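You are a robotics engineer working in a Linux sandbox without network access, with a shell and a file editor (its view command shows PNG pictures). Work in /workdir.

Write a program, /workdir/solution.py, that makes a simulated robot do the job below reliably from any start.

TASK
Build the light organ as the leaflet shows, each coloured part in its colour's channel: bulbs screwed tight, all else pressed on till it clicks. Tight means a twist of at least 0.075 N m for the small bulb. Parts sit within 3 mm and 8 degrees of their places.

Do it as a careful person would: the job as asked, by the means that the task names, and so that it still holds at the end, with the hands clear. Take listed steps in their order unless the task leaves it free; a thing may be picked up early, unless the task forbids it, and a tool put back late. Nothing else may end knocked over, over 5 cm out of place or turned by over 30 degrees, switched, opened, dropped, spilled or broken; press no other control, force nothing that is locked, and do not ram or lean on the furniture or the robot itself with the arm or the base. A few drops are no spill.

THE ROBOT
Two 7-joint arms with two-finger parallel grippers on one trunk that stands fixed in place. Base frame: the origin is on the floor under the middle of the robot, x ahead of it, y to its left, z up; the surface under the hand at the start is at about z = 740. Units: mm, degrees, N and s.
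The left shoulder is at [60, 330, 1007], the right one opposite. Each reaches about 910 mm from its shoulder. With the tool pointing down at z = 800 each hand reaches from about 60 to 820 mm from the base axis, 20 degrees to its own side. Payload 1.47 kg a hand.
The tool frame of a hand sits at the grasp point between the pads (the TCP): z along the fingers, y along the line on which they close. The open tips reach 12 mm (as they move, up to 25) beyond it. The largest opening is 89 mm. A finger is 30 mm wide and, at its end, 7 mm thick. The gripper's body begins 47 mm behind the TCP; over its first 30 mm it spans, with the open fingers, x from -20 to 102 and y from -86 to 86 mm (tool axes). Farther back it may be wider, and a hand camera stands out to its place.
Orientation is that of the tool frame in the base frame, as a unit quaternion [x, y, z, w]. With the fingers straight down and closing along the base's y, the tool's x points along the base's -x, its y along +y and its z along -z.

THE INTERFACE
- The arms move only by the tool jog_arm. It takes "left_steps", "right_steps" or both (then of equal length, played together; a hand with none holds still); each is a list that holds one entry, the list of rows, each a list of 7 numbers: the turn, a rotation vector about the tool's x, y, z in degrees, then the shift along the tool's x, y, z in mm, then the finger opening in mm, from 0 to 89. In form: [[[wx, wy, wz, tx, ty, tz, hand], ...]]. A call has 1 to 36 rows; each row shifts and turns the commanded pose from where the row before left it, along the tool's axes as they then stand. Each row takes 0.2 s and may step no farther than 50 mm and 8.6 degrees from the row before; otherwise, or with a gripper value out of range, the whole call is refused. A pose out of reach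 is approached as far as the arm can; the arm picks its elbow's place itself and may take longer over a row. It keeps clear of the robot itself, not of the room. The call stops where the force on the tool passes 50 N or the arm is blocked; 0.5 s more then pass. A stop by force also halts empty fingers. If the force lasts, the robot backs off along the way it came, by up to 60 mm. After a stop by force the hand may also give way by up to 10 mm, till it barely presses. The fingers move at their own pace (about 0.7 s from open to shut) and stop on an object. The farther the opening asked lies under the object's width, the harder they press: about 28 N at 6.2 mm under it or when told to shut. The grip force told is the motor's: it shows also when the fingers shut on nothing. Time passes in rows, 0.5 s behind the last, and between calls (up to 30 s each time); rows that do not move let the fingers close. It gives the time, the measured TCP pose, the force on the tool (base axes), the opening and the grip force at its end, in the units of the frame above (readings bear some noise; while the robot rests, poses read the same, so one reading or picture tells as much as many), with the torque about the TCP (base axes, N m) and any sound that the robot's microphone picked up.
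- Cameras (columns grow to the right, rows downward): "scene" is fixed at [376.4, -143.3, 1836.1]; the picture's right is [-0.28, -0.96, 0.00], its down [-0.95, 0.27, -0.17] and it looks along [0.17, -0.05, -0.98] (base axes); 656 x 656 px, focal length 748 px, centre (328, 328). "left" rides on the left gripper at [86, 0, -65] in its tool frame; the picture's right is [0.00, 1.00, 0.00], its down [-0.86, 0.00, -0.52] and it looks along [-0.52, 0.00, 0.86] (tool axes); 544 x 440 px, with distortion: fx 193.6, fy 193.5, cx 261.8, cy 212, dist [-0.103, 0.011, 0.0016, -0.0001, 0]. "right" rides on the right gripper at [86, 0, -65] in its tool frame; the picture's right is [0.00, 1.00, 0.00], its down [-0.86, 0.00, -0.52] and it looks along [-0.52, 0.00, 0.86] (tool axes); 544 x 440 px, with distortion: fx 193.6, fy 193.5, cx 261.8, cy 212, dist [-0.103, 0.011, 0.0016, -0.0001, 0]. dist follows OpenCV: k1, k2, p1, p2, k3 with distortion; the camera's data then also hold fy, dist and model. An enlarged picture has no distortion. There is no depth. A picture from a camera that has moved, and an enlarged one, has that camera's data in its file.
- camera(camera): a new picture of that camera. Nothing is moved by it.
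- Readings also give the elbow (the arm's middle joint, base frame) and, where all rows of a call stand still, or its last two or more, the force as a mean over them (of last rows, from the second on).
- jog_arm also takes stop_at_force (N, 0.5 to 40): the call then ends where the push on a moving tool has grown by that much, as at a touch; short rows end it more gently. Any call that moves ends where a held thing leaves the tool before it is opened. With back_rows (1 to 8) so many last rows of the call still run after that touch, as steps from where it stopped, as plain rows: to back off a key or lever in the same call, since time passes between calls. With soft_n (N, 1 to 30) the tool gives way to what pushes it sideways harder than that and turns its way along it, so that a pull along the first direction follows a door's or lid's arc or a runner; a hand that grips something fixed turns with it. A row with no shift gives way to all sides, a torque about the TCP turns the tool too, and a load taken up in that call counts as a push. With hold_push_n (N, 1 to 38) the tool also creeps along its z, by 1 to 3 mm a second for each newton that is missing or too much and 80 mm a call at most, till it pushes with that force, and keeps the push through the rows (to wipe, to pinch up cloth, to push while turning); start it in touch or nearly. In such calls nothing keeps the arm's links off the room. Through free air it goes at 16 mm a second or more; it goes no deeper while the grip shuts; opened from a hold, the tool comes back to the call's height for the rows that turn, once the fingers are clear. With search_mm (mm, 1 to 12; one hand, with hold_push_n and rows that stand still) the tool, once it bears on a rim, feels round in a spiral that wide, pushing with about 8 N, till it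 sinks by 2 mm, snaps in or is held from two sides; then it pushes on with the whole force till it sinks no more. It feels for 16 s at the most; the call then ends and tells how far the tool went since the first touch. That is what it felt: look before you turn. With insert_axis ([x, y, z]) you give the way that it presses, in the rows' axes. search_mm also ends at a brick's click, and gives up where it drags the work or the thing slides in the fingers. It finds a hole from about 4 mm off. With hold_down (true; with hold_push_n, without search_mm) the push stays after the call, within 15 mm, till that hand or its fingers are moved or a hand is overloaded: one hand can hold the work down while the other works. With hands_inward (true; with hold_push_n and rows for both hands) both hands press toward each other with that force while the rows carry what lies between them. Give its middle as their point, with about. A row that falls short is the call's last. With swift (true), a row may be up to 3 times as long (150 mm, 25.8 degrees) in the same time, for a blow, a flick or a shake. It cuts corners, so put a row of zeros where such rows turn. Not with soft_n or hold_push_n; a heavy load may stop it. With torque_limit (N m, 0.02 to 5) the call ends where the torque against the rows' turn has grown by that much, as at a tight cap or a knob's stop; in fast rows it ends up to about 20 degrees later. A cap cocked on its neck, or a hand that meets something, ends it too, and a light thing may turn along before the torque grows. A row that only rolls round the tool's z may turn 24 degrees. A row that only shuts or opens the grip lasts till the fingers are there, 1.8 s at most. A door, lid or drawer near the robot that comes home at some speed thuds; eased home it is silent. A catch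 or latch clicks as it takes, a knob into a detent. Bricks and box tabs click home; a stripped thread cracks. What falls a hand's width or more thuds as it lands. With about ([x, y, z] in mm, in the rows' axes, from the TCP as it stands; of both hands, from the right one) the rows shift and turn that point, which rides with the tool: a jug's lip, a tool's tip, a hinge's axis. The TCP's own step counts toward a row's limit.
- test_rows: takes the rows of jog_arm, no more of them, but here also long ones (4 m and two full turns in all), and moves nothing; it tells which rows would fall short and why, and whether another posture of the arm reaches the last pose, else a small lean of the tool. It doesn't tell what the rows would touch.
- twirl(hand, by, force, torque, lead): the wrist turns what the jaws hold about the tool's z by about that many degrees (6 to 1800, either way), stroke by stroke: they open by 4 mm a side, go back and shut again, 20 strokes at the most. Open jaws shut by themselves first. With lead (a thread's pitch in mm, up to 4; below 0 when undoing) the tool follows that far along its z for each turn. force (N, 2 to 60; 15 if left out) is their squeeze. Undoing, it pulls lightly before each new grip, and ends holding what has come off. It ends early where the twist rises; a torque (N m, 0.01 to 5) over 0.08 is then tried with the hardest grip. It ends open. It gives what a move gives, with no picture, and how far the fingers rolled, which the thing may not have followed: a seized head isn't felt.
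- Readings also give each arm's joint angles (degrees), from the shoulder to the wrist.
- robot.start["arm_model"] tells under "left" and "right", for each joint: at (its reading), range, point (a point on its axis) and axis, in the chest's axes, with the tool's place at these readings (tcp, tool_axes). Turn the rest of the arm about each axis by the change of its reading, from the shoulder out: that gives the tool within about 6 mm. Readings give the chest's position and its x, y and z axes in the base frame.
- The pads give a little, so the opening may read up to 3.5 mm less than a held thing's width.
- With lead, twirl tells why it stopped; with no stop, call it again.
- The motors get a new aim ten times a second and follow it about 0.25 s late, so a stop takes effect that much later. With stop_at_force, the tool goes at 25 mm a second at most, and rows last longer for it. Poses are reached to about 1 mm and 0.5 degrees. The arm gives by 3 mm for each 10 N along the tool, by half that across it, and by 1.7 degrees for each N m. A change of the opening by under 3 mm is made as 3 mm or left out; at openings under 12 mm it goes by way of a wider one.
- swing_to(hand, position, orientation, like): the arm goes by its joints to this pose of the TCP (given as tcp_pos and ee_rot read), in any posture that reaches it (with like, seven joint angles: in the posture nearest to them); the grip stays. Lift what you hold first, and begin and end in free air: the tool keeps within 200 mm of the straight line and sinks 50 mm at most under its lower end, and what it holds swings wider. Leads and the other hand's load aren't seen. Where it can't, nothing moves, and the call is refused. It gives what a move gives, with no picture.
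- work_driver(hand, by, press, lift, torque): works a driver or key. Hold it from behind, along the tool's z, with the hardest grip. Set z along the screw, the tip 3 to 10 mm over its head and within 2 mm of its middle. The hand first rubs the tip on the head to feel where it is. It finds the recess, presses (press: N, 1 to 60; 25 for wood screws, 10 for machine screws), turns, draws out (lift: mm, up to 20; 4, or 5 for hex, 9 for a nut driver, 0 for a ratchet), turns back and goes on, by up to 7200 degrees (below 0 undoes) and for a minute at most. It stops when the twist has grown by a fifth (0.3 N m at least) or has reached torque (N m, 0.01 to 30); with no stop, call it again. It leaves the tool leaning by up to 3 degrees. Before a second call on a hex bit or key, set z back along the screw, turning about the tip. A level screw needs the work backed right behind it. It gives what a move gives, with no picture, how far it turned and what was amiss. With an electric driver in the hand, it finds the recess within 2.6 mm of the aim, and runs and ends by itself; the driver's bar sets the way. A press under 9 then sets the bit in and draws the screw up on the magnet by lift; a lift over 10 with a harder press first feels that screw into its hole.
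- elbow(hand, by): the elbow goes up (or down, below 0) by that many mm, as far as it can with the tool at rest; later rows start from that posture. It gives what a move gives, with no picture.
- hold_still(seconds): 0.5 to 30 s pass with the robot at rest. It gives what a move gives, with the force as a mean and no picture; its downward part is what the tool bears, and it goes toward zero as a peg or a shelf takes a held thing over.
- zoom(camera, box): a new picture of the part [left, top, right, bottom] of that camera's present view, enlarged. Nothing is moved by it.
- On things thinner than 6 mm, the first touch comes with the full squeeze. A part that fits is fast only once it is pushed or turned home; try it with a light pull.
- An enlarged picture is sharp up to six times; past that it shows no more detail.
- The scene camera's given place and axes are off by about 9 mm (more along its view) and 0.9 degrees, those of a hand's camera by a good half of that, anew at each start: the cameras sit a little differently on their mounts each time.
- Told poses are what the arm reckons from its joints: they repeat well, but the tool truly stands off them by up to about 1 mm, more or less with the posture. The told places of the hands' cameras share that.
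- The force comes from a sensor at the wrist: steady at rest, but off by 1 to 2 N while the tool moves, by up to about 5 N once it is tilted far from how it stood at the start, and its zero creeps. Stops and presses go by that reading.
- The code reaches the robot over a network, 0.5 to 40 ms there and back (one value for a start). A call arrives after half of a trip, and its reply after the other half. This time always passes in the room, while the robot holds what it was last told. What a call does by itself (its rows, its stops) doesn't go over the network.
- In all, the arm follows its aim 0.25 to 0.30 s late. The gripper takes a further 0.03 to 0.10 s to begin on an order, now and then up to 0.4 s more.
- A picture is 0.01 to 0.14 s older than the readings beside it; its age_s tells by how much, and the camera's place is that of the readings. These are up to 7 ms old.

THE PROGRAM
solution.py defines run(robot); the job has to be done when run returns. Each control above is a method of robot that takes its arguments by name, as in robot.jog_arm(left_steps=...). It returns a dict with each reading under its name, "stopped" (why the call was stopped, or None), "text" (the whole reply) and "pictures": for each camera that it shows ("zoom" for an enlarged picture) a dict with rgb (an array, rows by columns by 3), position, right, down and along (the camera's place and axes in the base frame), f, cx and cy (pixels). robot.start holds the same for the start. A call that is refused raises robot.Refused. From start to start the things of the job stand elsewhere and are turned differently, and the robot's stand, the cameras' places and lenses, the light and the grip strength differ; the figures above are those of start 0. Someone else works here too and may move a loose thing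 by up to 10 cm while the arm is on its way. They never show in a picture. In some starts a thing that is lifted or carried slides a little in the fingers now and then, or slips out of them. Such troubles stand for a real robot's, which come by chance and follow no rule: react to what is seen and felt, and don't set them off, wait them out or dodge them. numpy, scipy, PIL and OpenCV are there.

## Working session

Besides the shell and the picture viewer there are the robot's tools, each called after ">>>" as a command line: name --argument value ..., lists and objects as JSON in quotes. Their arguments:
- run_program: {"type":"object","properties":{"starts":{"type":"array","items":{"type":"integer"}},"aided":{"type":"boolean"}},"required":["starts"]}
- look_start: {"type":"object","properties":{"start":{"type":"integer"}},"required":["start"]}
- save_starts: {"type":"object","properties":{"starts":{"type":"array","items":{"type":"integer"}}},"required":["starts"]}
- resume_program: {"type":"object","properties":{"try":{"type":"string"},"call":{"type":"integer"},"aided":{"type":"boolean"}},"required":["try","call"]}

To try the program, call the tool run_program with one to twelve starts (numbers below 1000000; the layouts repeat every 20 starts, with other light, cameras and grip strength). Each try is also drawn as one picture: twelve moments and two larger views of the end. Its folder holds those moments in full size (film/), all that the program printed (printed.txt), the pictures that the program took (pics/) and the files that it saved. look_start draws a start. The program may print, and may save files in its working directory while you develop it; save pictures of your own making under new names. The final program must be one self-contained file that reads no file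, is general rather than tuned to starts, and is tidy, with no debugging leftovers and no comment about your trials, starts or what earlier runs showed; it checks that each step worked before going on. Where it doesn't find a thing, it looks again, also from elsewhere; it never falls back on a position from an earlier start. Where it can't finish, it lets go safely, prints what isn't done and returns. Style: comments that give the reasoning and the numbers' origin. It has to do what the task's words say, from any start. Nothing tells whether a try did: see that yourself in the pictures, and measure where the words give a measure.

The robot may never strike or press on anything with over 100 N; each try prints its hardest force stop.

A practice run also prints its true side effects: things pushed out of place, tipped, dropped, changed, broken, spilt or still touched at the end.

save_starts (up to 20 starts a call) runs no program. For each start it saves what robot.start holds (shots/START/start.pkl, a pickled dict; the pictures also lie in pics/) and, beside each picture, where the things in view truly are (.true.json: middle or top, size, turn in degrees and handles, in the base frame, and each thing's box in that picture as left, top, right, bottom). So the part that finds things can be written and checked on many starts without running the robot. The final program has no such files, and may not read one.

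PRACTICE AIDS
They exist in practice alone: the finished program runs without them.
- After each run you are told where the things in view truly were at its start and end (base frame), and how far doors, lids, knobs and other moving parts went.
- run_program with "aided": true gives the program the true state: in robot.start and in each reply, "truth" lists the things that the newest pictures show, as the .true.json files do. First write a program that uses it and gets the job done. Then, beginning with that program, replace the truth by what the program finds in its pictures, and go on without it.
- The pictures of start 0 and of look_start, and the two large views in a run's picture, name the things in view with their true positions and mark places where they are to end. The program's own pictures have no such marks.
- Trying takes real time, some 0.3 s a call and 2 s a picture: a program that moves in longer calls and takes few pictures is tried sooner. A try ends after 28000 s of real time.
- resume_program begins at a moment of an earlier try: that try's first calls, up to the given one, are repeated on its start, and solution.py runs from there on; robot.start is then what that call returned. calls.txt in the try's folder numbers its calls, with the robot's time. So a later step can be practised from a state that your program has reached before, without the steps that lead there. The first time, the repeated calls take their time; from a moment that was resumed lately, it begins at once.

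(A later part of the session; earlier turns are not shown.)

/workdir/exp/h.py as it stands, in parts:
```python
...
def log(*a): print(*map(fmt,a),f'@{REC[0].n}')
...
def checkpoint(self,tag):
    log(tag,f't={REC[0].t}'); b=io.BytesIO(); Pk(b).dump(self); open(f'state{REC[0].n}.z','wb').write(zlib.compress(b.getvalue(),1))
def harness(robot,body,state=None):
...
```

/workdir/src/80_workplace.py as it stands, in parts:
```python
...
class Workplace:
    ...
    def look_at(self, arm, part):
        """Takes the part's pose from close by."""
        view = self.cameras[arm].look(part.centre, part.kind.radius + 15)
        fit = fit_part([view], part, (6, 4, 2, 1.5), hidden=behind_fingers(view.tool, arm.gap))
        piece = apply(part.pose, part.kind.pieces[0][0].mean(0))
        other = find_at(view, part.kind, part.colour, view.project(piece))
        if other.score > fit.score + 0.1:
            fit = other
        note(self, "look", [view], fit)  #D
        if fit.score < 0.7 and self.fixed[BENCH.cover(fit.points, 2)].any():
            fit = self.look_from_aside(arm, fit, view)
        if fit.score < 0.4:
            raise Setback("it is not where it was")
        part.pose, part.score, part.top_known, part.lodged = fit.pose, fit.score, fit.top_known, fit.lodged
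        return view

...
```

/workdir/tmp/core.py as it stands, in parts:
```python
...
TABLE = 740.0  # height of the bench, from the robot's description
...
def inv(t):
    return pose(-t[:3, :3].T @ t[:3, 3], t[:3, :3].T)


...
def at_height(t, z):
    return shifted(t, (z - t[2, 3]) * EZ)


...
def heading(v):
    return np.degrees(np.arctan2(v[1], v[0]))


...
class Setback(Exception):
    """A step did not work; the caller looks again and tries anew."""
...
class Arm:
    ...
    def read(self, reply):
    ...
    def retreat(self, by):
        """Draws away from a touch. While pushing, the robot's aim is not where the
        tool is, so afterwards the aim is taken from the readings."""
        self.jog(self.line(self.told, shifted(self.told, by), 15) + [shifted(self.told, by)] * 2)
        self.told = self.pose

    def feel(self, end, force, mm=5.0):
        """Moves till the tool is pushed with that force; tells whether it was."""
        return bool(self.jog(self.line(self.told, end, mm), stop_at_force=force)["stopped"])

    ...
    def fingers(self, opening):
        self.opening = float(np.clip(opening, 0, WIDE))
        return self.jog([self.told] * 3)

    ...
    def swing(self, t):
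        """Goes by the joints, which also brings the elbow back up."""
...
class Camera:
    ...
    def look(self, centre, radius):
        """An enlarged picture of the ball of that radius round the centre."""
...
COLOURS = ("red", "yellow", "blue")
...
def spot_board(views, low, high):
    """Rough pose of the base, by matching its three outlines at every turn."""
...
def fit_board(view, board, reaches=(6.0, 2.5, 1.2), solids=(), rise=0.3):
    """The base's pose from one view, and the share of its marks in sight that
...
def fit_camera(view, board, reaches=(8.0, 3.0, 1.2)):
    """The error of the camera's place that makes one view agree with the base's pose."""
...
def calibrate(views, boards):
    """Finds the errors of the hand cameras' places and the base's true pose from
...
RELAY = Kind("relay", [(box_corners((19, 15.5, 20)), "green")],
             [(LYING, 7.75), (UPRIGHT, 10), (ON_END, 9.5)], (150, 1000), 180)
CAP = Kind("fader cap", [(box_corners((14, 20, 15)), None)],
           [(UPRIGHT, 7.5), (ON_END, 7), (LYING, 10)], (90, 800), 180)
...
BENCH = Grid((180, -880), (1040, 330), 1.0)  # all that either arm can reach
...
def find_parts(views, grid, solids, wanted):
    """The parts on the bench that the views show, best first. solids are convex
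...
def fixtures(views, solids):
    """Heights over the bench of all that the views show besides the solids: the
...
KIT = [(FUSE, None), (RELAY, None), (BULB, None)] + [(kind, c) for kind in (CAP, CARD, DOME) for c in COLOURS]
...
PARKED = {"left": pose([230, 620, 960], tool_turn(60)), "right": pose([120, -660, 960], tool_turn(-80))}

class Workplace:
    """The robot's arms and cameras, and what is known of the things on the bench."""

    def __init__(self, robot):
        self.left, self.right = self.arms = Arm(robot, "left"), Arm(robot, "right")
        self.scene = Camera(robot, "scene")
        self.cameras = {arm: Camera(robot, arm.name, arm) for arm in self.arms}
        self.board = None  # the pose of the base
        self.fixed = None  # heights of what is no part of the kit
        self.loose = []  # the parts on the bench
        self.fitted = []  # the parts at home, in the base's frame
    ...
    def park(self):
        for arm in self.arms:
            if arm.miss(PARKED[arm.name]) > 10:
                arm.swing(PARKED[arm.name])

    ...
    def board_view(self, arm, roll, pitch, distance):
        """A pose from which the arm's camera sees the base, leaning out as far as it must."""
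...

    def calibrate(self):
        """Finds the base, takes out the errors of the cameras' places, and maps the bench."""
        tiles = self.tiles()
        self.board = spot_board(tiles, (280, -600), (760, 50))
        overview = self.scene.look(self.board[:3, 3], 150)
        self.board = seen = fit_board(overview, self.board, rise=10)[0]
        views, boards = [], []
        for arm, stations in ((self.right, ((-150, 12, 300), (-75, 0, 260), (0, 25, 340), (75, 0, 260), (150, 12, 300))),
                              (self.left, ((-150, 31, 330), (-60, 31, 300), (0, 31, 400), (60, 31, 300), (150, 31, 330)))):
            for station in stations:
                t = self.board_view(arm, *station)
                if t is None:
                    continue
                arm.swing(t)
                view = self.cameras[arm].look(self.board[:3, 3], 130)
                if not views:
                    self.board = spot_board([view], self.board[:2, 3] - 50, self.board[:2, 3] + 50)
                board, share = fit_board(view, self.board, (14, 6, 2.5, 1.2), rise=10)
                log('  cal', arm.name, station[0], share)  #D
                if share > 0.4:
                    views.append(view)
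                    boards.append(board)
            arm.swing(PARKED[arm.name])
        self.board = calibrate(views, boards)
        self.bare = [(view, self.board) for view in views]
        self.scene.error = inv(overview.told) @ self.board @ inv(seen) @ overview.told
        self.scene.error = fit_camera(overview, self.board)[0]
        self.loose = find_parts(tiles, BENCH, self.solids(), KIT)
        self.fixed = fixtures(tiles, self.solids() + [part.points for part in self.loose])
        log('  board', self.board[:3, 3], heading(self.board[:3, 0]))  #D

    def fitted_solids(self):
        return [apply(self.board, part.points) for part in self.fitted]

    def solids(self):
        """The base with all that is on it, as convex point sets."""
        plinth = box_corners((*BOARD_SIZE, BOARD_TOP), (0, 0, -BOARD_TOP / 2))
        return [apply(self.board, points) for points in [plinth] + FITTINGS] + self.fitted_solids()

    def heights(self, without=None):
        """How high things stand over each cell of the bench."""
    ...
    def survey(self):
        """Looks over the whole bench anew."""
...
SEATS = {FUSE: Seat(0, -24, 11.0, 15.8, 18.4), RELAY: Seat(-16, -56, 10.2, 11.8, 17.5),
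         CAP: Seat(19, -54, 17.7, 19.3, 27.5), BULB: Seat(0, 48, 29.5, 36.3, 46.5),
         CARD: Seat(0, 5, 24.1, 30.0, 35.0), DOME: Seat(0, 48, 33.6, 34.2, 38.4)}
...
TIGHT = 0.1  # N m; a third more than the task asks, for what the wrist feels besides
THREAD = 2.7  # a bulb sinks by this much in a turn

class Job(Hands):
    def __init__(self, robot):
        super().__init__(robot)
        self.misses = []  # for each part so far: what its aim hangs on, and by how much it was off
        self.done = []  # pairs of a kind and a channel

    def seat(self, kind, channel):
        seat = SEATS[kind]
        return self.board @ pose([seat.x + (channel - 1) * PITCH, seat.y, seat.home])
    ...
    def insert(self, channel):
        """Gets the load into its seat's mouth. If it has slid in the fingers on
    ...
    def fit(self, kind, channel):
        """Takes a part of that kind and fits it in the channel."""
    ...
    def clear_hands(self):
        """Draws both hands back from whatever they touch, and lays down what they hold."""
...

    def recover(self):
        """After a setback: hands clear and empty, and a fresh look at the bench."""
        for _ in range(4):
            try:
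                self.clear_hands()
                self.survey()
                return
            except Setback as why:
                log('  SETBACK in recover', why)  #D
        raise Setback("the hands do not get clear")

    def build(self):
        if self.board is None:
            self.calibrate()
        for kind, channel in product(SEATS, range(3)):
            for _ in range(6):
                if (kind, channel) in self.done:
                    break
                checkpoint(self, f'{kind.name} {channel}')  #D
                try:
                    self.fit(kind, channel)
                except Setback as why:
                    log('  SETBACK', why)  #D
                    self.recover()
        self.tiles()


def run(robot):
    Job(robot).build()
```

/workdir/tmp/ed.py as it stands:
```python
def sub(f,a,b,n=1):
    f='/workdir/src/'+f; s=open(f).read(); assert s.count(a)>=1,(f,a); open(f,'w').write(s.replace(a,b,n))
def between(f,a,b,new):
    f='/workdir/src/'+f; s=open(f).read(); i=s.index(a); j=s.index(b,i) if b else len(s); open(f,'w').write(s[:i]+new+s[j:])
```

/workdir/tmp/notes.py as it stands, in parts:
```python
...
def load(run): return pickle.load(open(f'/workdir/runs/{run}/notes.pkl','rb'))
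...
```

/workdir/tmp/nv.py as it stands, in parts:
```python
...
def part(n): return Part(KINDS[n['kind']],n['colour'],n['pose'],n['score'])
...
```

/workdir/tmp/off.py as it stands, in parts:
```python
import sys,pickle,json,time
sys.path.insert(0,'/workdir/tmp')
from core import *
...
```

View /workdir/start0/pics/000_scene.png

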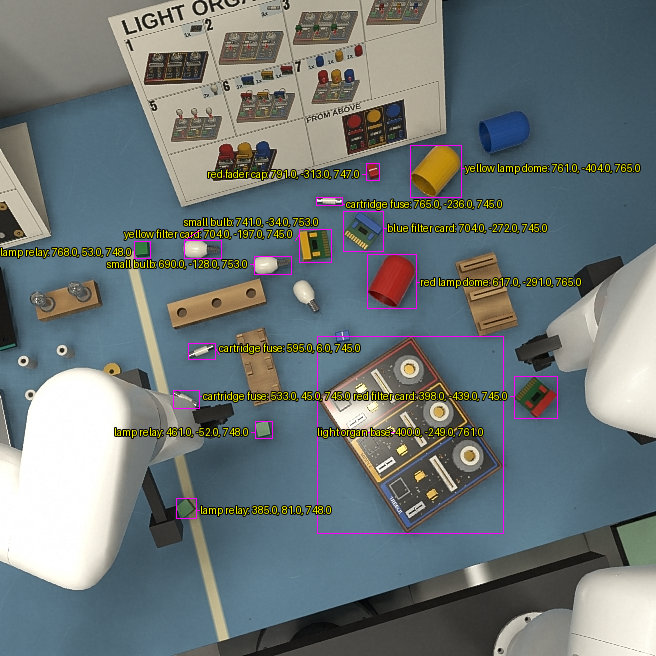

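```bash
cd /workdir && cp -r src tmp/src_v3 && cat > tmp/e20.py <<'EOF'
import sys; sys.path.insert(0,'/workdir/tmp')
from ed import *
between('80_workplace.py','    def calibrate(self):','    def fitted_solids','''    def calibrate(self):
        """Finds the base, takes out the errors of the cameras' places, and maps the bench."""
        self.board = spot_board(self.tiles(), (250, -650), (800, 150))
        self.board = fit_board(self.scene.look(self.board[:3, 3], 150), self.board, rise=10)[0]
        views, boards = [], []
        for arm in self.arms[::-1]:
            for station in STATIONS[arm.name]:
                t = self.board_view(arm, *station)
                if t is None:
                    continue
                arm.swing(t)
                view = self.cameras[arm].look(self.board[:3, 3], 130)
                if not views:
                    self.board = spot_board([view], self.board[:2, 3] - 50, self.board[:2, 3] + 50)
                board, share = fit_board(view, self.board, (14, 6, 2.5, 1.2), rise=10)
                log('  cal', arm.name, station[0], share)  #D
                if share > 0.4:
                    views.append(view)
                    boards.append(board)
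            arm.swing(PARKED[arm.name])
        if any(sum(view.camera.arm is arm for view in views) < 2 for arm in self.arms):
            raise Setback("the base cannot be made out")
        self.board = calibrate(views, boards)
        log('  spread', *[np.linalg.norm(fit_board(view, self.board)[0][:3, 3] - self.board[:3, 3]) for view in views])  #D
        if any(np.linalg.norm(fit_board(view, self.board)[0][:3, 3] - self.board[:3, 3]) > 3 for view in views):
            raise Setback("the views of the base do not agree")
        tiles, overview = self.tiles(), self.scene.look(self.board[:3, 3], 150)
        seen = spot_board([overview], self.board[:2, 3] - 50, self.board[:2, 3] + 50)
        seen, share = fit_board(overview, seen, rise=10)
        log('  overview', share)  #D
        if share < 0.3:
            raise Setback("the base is not where it was")
        self.scene.error = inv(overview.told) @ self.board @ inv(seen) @ overview.frame
        self.scene.error = fit_camera(overview, self.board)[0]
        self.bare = [(view, self.board) for view in views]
        self.loose = find_parts(tiles, BENCH, self.solids(), KIT)
        self.fixed = fixtures(tiles, self.solids() + [part.points for part in self.loose])
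        log('  board', self.board[:3, 3], heading(self.board[:3, 0]))  #D

''')
sub('80_workplace.py','''

class Workplace:''','''
# Views of the base from all round: the hand's roll and pitch, and the camera's distance.
STATIONS = {"right": ((-150, 12, 300), (-75, 0, 260), (0, 25, 340), (75, 0, 260), (150, 12, 300)),
            "left": ((-150, 31, 330), (-60, 31, 300), (0, 31, 400), (60, 31, 300), (150, 31, 330))}


class Workplace:''')
between('90_job.py','    def recover(self):',None,'''    def recover(self):
        """After a setback: hands clear and empty, and a fresh look at the bench."""
        for _ in range(4):
            try:
                self.clear_hands()
                self.survey()
                return
            except self.troubles as why:
                print(f"While clearing the hands: {why}")
                log(traceback.format_exc() * (not isinstance(why, Setback)))  #D
        raise Setback("the hands do not get clear")

    def missing(self, kinds):
        return [seat for seat in product(kinds, range(3)) if seat not in self.done]

    def build(self):
        """Works through the leaflet. A step is begun only when the one before is complete."""
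        for _ in range(3):
            try:
                if self.fixed is None:
                    self.calibrate()
            except self.troubles as why:
                print(f"While looking for the base: {why}")
                log(traceback.format_exc() * (not isinstance(why, Setback)))  #D
        if self.fixed is None:
            raise Setback("the base was not found")
        for kind in SEATS:
            for _, (_, channel) in product(self.missing([kind]), range(TRIES)):
                pass
''')
between('90_job.py','        for kind in SEATS:\n            for _, (_',None,'''        for kind in SEATS:
            for channel, _ in product(range(3), range(TRIES)):
                if (kind, channel) not in self.done:
                    checkpoint(self, f'{kind.name} {channel}')  #D
                    try:
                        self.fit(kind, channel)
                    except self.troubles as why:
                        print(f"The {kind.name} of the {COLOURS[channel]} channel: {why}")
                        log('  SETBACK', traceback.format_exc() * (not isinstance(why, Setback)))  #D
                        self.recover()
            if self.missing([kind]):
                raise Setback(f"not every {kind.name} could be fitted")

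    def finish(self):
        """Leaves the hands empty and clear. A load that finds no free place is
        lowered till it touches, and let go there."""
        for arm in self.arms:
            if arm.load is not None:
                arm.told = arm.pose
                arm.feel(at_height(arm.told, TABLE), 4)
                arm.fingers(arm.gap + 12)
                arm.retreat(-60 * arm.told[:3, 2])
        self.park()


def run(robot):
    job = Job(robot)
    for step in (job.build, job.finish):
        try:
            step()
        except job.troubles as why:
            print(f"Stopped: {why}")
    missing = [f"the {kind.name} of the {COLOURS[channel]} channel" for kind, channel in job.missing(SEATS)]
    print("Not done: " + ", ".join(missing) if missing else "The light organ is built.")
''')
sub('90_job.py','''        self.done = []  # pairs of a kind and a channel
''','''        self.done = []  # pairs of a kind and a channel
        # The last two arise where a picture holds nothing that can be fitted.
        self.troubles = (Setback, robot.Refused, ValueError, cv2.error)
''')
sub('90_job.py','''THREAD = 2.7''','''TRIES = 6  # for each part
THREAD = 2.7''')
EOF
python3 tmp/e20.py && cat > src/00_doc.py <<'EOF'
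"""Builds the light organ in the leaflet's order: fuses, relays, fader caps, bulbs,
filter cards and domes, each coloured part in the channel of its colour.

The printed outlines on the base calibrate the cameras. Parts are found by fitting
models of them to enlarged pictures. A part that lies on its side is picked up by
the left hand and passed to the right one, which does all the fitting. A push fit
counts as done when it has clicked and its top is felt at the right height, a bulb
when it has reached its torque and its height. After any setback the hands are
cleared, the bench is surveyed anew and the part is tried again.
"""

EOF
cat > build.py <<'EOF'
import sys,glob
src=''.join(open(f).read() for f in sorted(glob.glob('/workdir/src/*.py')))
open('/workdir/tmp/core.py','w').write(src)
if sys.argv[1:]==['final']:
    src=''.join(l for l in src.splitlines(True) if not l.rstrip().endswith('#D'))
else:
    for x in sys.argv[1:]: src+='\n\n'+open(x).read()
open('/workdir/solution.py','w').write(src.rstrip()+'\n')
compile(src,'solution.py','exec')
EOF
cat > exp/full.py <<'EOF'
plain_run=run
def run(robot):
    def body(job):
        for step in (job.build,job.finish):
            try: step()
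            except job.troubles as why: print('Stopped',why); traceback.print_exc(file=sys.stdout)
        print('MISSING',[(k.name,c) for k,c in job.missing(SEATS)]); job.tiles()
    harness(robot,body)
EOF
python3 build.py final && python3 -m pyflakes solution.py 2>&1 | head; python3 build.py exp/h.py exp/full.py; cat tmp/off.py | head -40; cd tmp && time python3 t12.py
```

```text
python3.13: No module named pyflakes
import sys,pickle,json,time
sys.path.insert(0,'/workdir/tmp')
from core import *
from PIL import Image
class FakeRobot:
    def __init__(s,start): s.start=start
def load(S,run='007'):
    st=pickle.load(open(f'/workdir/shots/{S%20}/start.pkl','rb'))
    r=FakeRobot(st); L,R=Arm(r,'left'),Arm(r,'right')
    cams={'scene':Camera(r,'scene'),'left':Camera(r,'left',L),'right':Camera(r,'right',R)}
    pics,b,el,er=pickle.load(open(f'/workdir/runs/{run}_start{S}/pics.pkl','rb'))
    cams['left'].error=el; cams['right'].error=er
    views=[(tag,View(p,cams[c],None if c=='scene' else camera_frame(p)@inv(cams[c].mount))) for tag,c,p in pics]
    truth={}
    for c in ('scene','left','right'):
        for t in json.load(open(f'/workdir/shots/{S%20}/pics/000_{c}.true.json'))['things']: truth[(t['name'],tuple(t['centre']))]=t
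    return cams,views,b,list(truth.values()),(L,R)
def save(rgb,name,flip=False):
    a=np.clip(rgb,0,255).astype(np.uint8)
    if flip: a=a[::-1,::-1]
    Image.fromarray(a).save('/workdir/tmp/'+name)
def scene_cal(cams,views,b):
    v=[v for t,v in views if t=='sboard'][0]
    b0,sh=fit_board(v,spot_board([v],b[:2,3]-40,b[:2,3]+40))
    return v,b0,sh
STARTS=[0,1,2,3,4,5,6,7,9,12,13,18]
def load_cal(S):
    cams,views,b,truth,arms=load(S)
    v,b0,sh=scene_cal(cams,views,b)
    cams['scene'].error=inv(v.told)@b@inv(b0)@v.told
    e,tr=fit_camera(v,b); cams['scene'].error=e
    return cams,views,b,truth,arms
def crop(views,c,r,n=160):
    best=None
    for v in views:
        p=v.project(np.array(c,float)); m=np.minimum(p,v.size-p).min()
        if best is None or m>best[0]: best=(m,v,p)
    m,v,p=best
    k=r/v.mm_per_pixel(np.array(c,float))
    u=np.linspace(-k,k,n); P=np.stack(np.meshgrid(u,u),-1)+p
0 1.8s
   None relay: (461,-52)0.96 (385,81)0.92 (769,52)0.85 (187,-535)0.40
   yellow fader cap: (475,-494)0.78 (541,193)0.46
1 2.0s
   None fuse: (397,-384)0.67 (599,-82)0.66 (466,14)0.62 (878,83)0.39 (1045,-596)0.37
   None relay: (457,-229)0.95 (702,-362)0.84 (571,-26)0.77 (188,-634)0.46
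   None bulb: (765,-371)0.81 (510,-52)0.79 (737,-19)0.60 (837,103)0.42
   yellow fader cap: (490,-600)0.84 (600,36)0.39 (540,92)0.37
2 2.1s
     GRIP fuse [ 604. -107.  745.] right lean 10 skew 0 clash 9
   yellow fader cap: (768,-324)0.84 (542,137)0.40
3 2.2s
     GRIP red fader cap [ 870. -506.  747.] right lean 40 skew -20 clash 0
4 2.0s

5 2.0s
   None fuse: (774,-70)0.66 (546,55)0.63 (713,-29)0.58 (502,327)0.37
6 1.8s

7 2.1s

9 2.0s

12 1.9s
   None fuse: (555,64)0.65 (339,-51)0.58 (476,-76)0.54 (649,153)0.35
13 2.0s
   None fuse: (451,-110)0.65 (531,-43)0.61 (778,-2)0.57 (1035,-533)0.36
   yellow fader cap: (752,-241)0.78 (542,86)0.37
18 1.8s

real	1m8.647s
user	1m13.472s
sys	0m0.950s
```

```bash
cd /workdir && cat > tmp/sc.py <<'EOF'
import pickle,glob,sys,collections,numpy as np
d=collections.defaultdict(list)
for f in glob.glob(f'runs/{sys.argv[1]}_start*/notes.pkl'):
    for n in pickle.load(open(f,'rb')):
        d[(n['tag'],n['kind'],n['cam'] if n['tag']=='load' else '')].append((round(float(n['score']),2),f.split('/')[1][4:],n['n']))
for k in sorted(d):
    v=sorted(d[k]); print(k,len(v),'median',v[len(v)//2][0],'low',[(a,b[5:],c) for a,b,c in v[:5]] if k[0]!='done' else '')
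EOF
python3 tmp/sc.py 015
```

```text
('done', 'bulb', '') 32 median 0.0 low 
('done', 'dome', '') 34 median 0.0 low 
('done', 'fader cap', '') 36 median 0.0 low 
('done', 'filter card', '') 36 median 0.0 low 
('done', 'fuse', '') 36 median 0.0 low 
('done', 'relay', '') 36 median 0.0 low 
('load', 'bulb', 'left') 46 median 0.69 low [(0.52, '6', 698), (0.52, '6', 769), (0.56, '6', 747), (0.56, '6', 758), (0.58, '6', 676)]
('load', 'bulb', 'right') 128 median 0.49 low [(0.29, '12', 604), (0.29, '12', 648), (0.3, '12', 704), (0.3, '13', 550), (0.3, '13', 597)]
('load', 'dome', 'left') 47 median 0.96 low [(0.69, '4', 957), (0.69, '5', 951), (0.75, '1', 1014), (0.79, '12', 1018), (0.81, '7', 1029)]
('load', 'dome', 'right') 115 median 0.68 low [(0.11, '4', 965), (0.13, '12', 1019), (0.15, '5', 952), (0.22, '4', 958), (0.22, '8', 966)]
('load', 'fader cap', 'left') 37 median 0.95 low [(0.86, '5', 464), (0.89, '9', 410), (0.9, '13', 436), (0.9, '4', 447), (0.9, '7', 526)]
('load', 'fader cap', 'right') 73 median 0.89 low [(0.48, '5', 427), (0.49, '13', 445), (0.5, '10', 433), (0.53, '8', 414), (0.6, '3', 494)]
('load', 'filter card', 'left') 38 median 0.89 low [(0.71, '13', 853), (0.81, '7', 776), (0.85, '6', 1471), (0.86, '12', 758), (0.86, '12', 808)]
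('load', 'filter card', 'right') 112 median 0.82 low [(0.71, '1', 740), (0.71, '5', 675), (0.71, '5', 744), (0.72, '10', 1304), (0.72, '12', 759)]
('load', 'fuse', 'right') 37 median 0.57 low [(0.28, '8', 47), (0.29, '5', 107), (0.32, '10', 46), (0.32, '10', 143), (0.35, '10', 93)]
('load', 'relay', 'left') 36 median 1.0 low [(0.93, '12', 346), (0.93, '5', 208), (0.95, '12', 271), (0.99, '0', 220), (0.99, '1', 177)]
('load', 'relay', 'right') 108 median 0.93 low [(0.3, '5', 259), (0.33, '5', 316), (0.49, '5', 217), (0.51, '5', 209), (0.84, '1', 315)]
('look', 'bulb', '') 84 median 0.71 low [(0.25, '10', 864), (0.25, '6', 800), (0.27, '10', 768), (0.27, '10', 1025), (0.27, '10', 1185)]
('look', 'dome', '') 81 median 0.88 low [(0.44, '8', 950), (0.47, '1', 997), (0.53, '12', 1001), (0.54, '5', 936), (0.55, '0', 931)]
('look', 'fader cap', '') 87 median 0.88 low [(0.69, '4', 391), (0.72, '10', 415), (0.74, '9', 399), (0.8, '3', 461), (0.81, '1', 406)]
('look', 'filter card', '') 71 median 0.79 low [(0.61, '8', 712), (0.62, '4', 726), (0.72, '3', 766), (0.73, '1', 679), (0.73, '13', 747)]
('look', 'fuse', '') 48 median 0.62 low [(0.45, '12', 36), (0.48, '4', 36), (0.53, '10', 83), (0.53, '3', 112), (0.54, '7', 85)]
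('look', 'relay', '') 118 median 0.96 low [(0.79, '10', 174), (0.89, '6', 336), (0.91, '12', 316), (0.92, '4', 218), (0.92, '6', 155)]
```

```bash
cd /workdir && python3 - <<'EOF'
import sys; sys.path.insert(0,'tmp')
from ed import *
sub('80_workplace.py','''        if fit.score < 0.4:
            raise Setback("it is not where it was")''','''        if fit.score < (0.55 if part.kind in (RELAY, CAP) else 0.4):  # a box also half fits a disc
            raise Setback("it is not where it was")''')
EOF
python3 build.py exp/h.py exp/full.py
```

```text
(no output)
```

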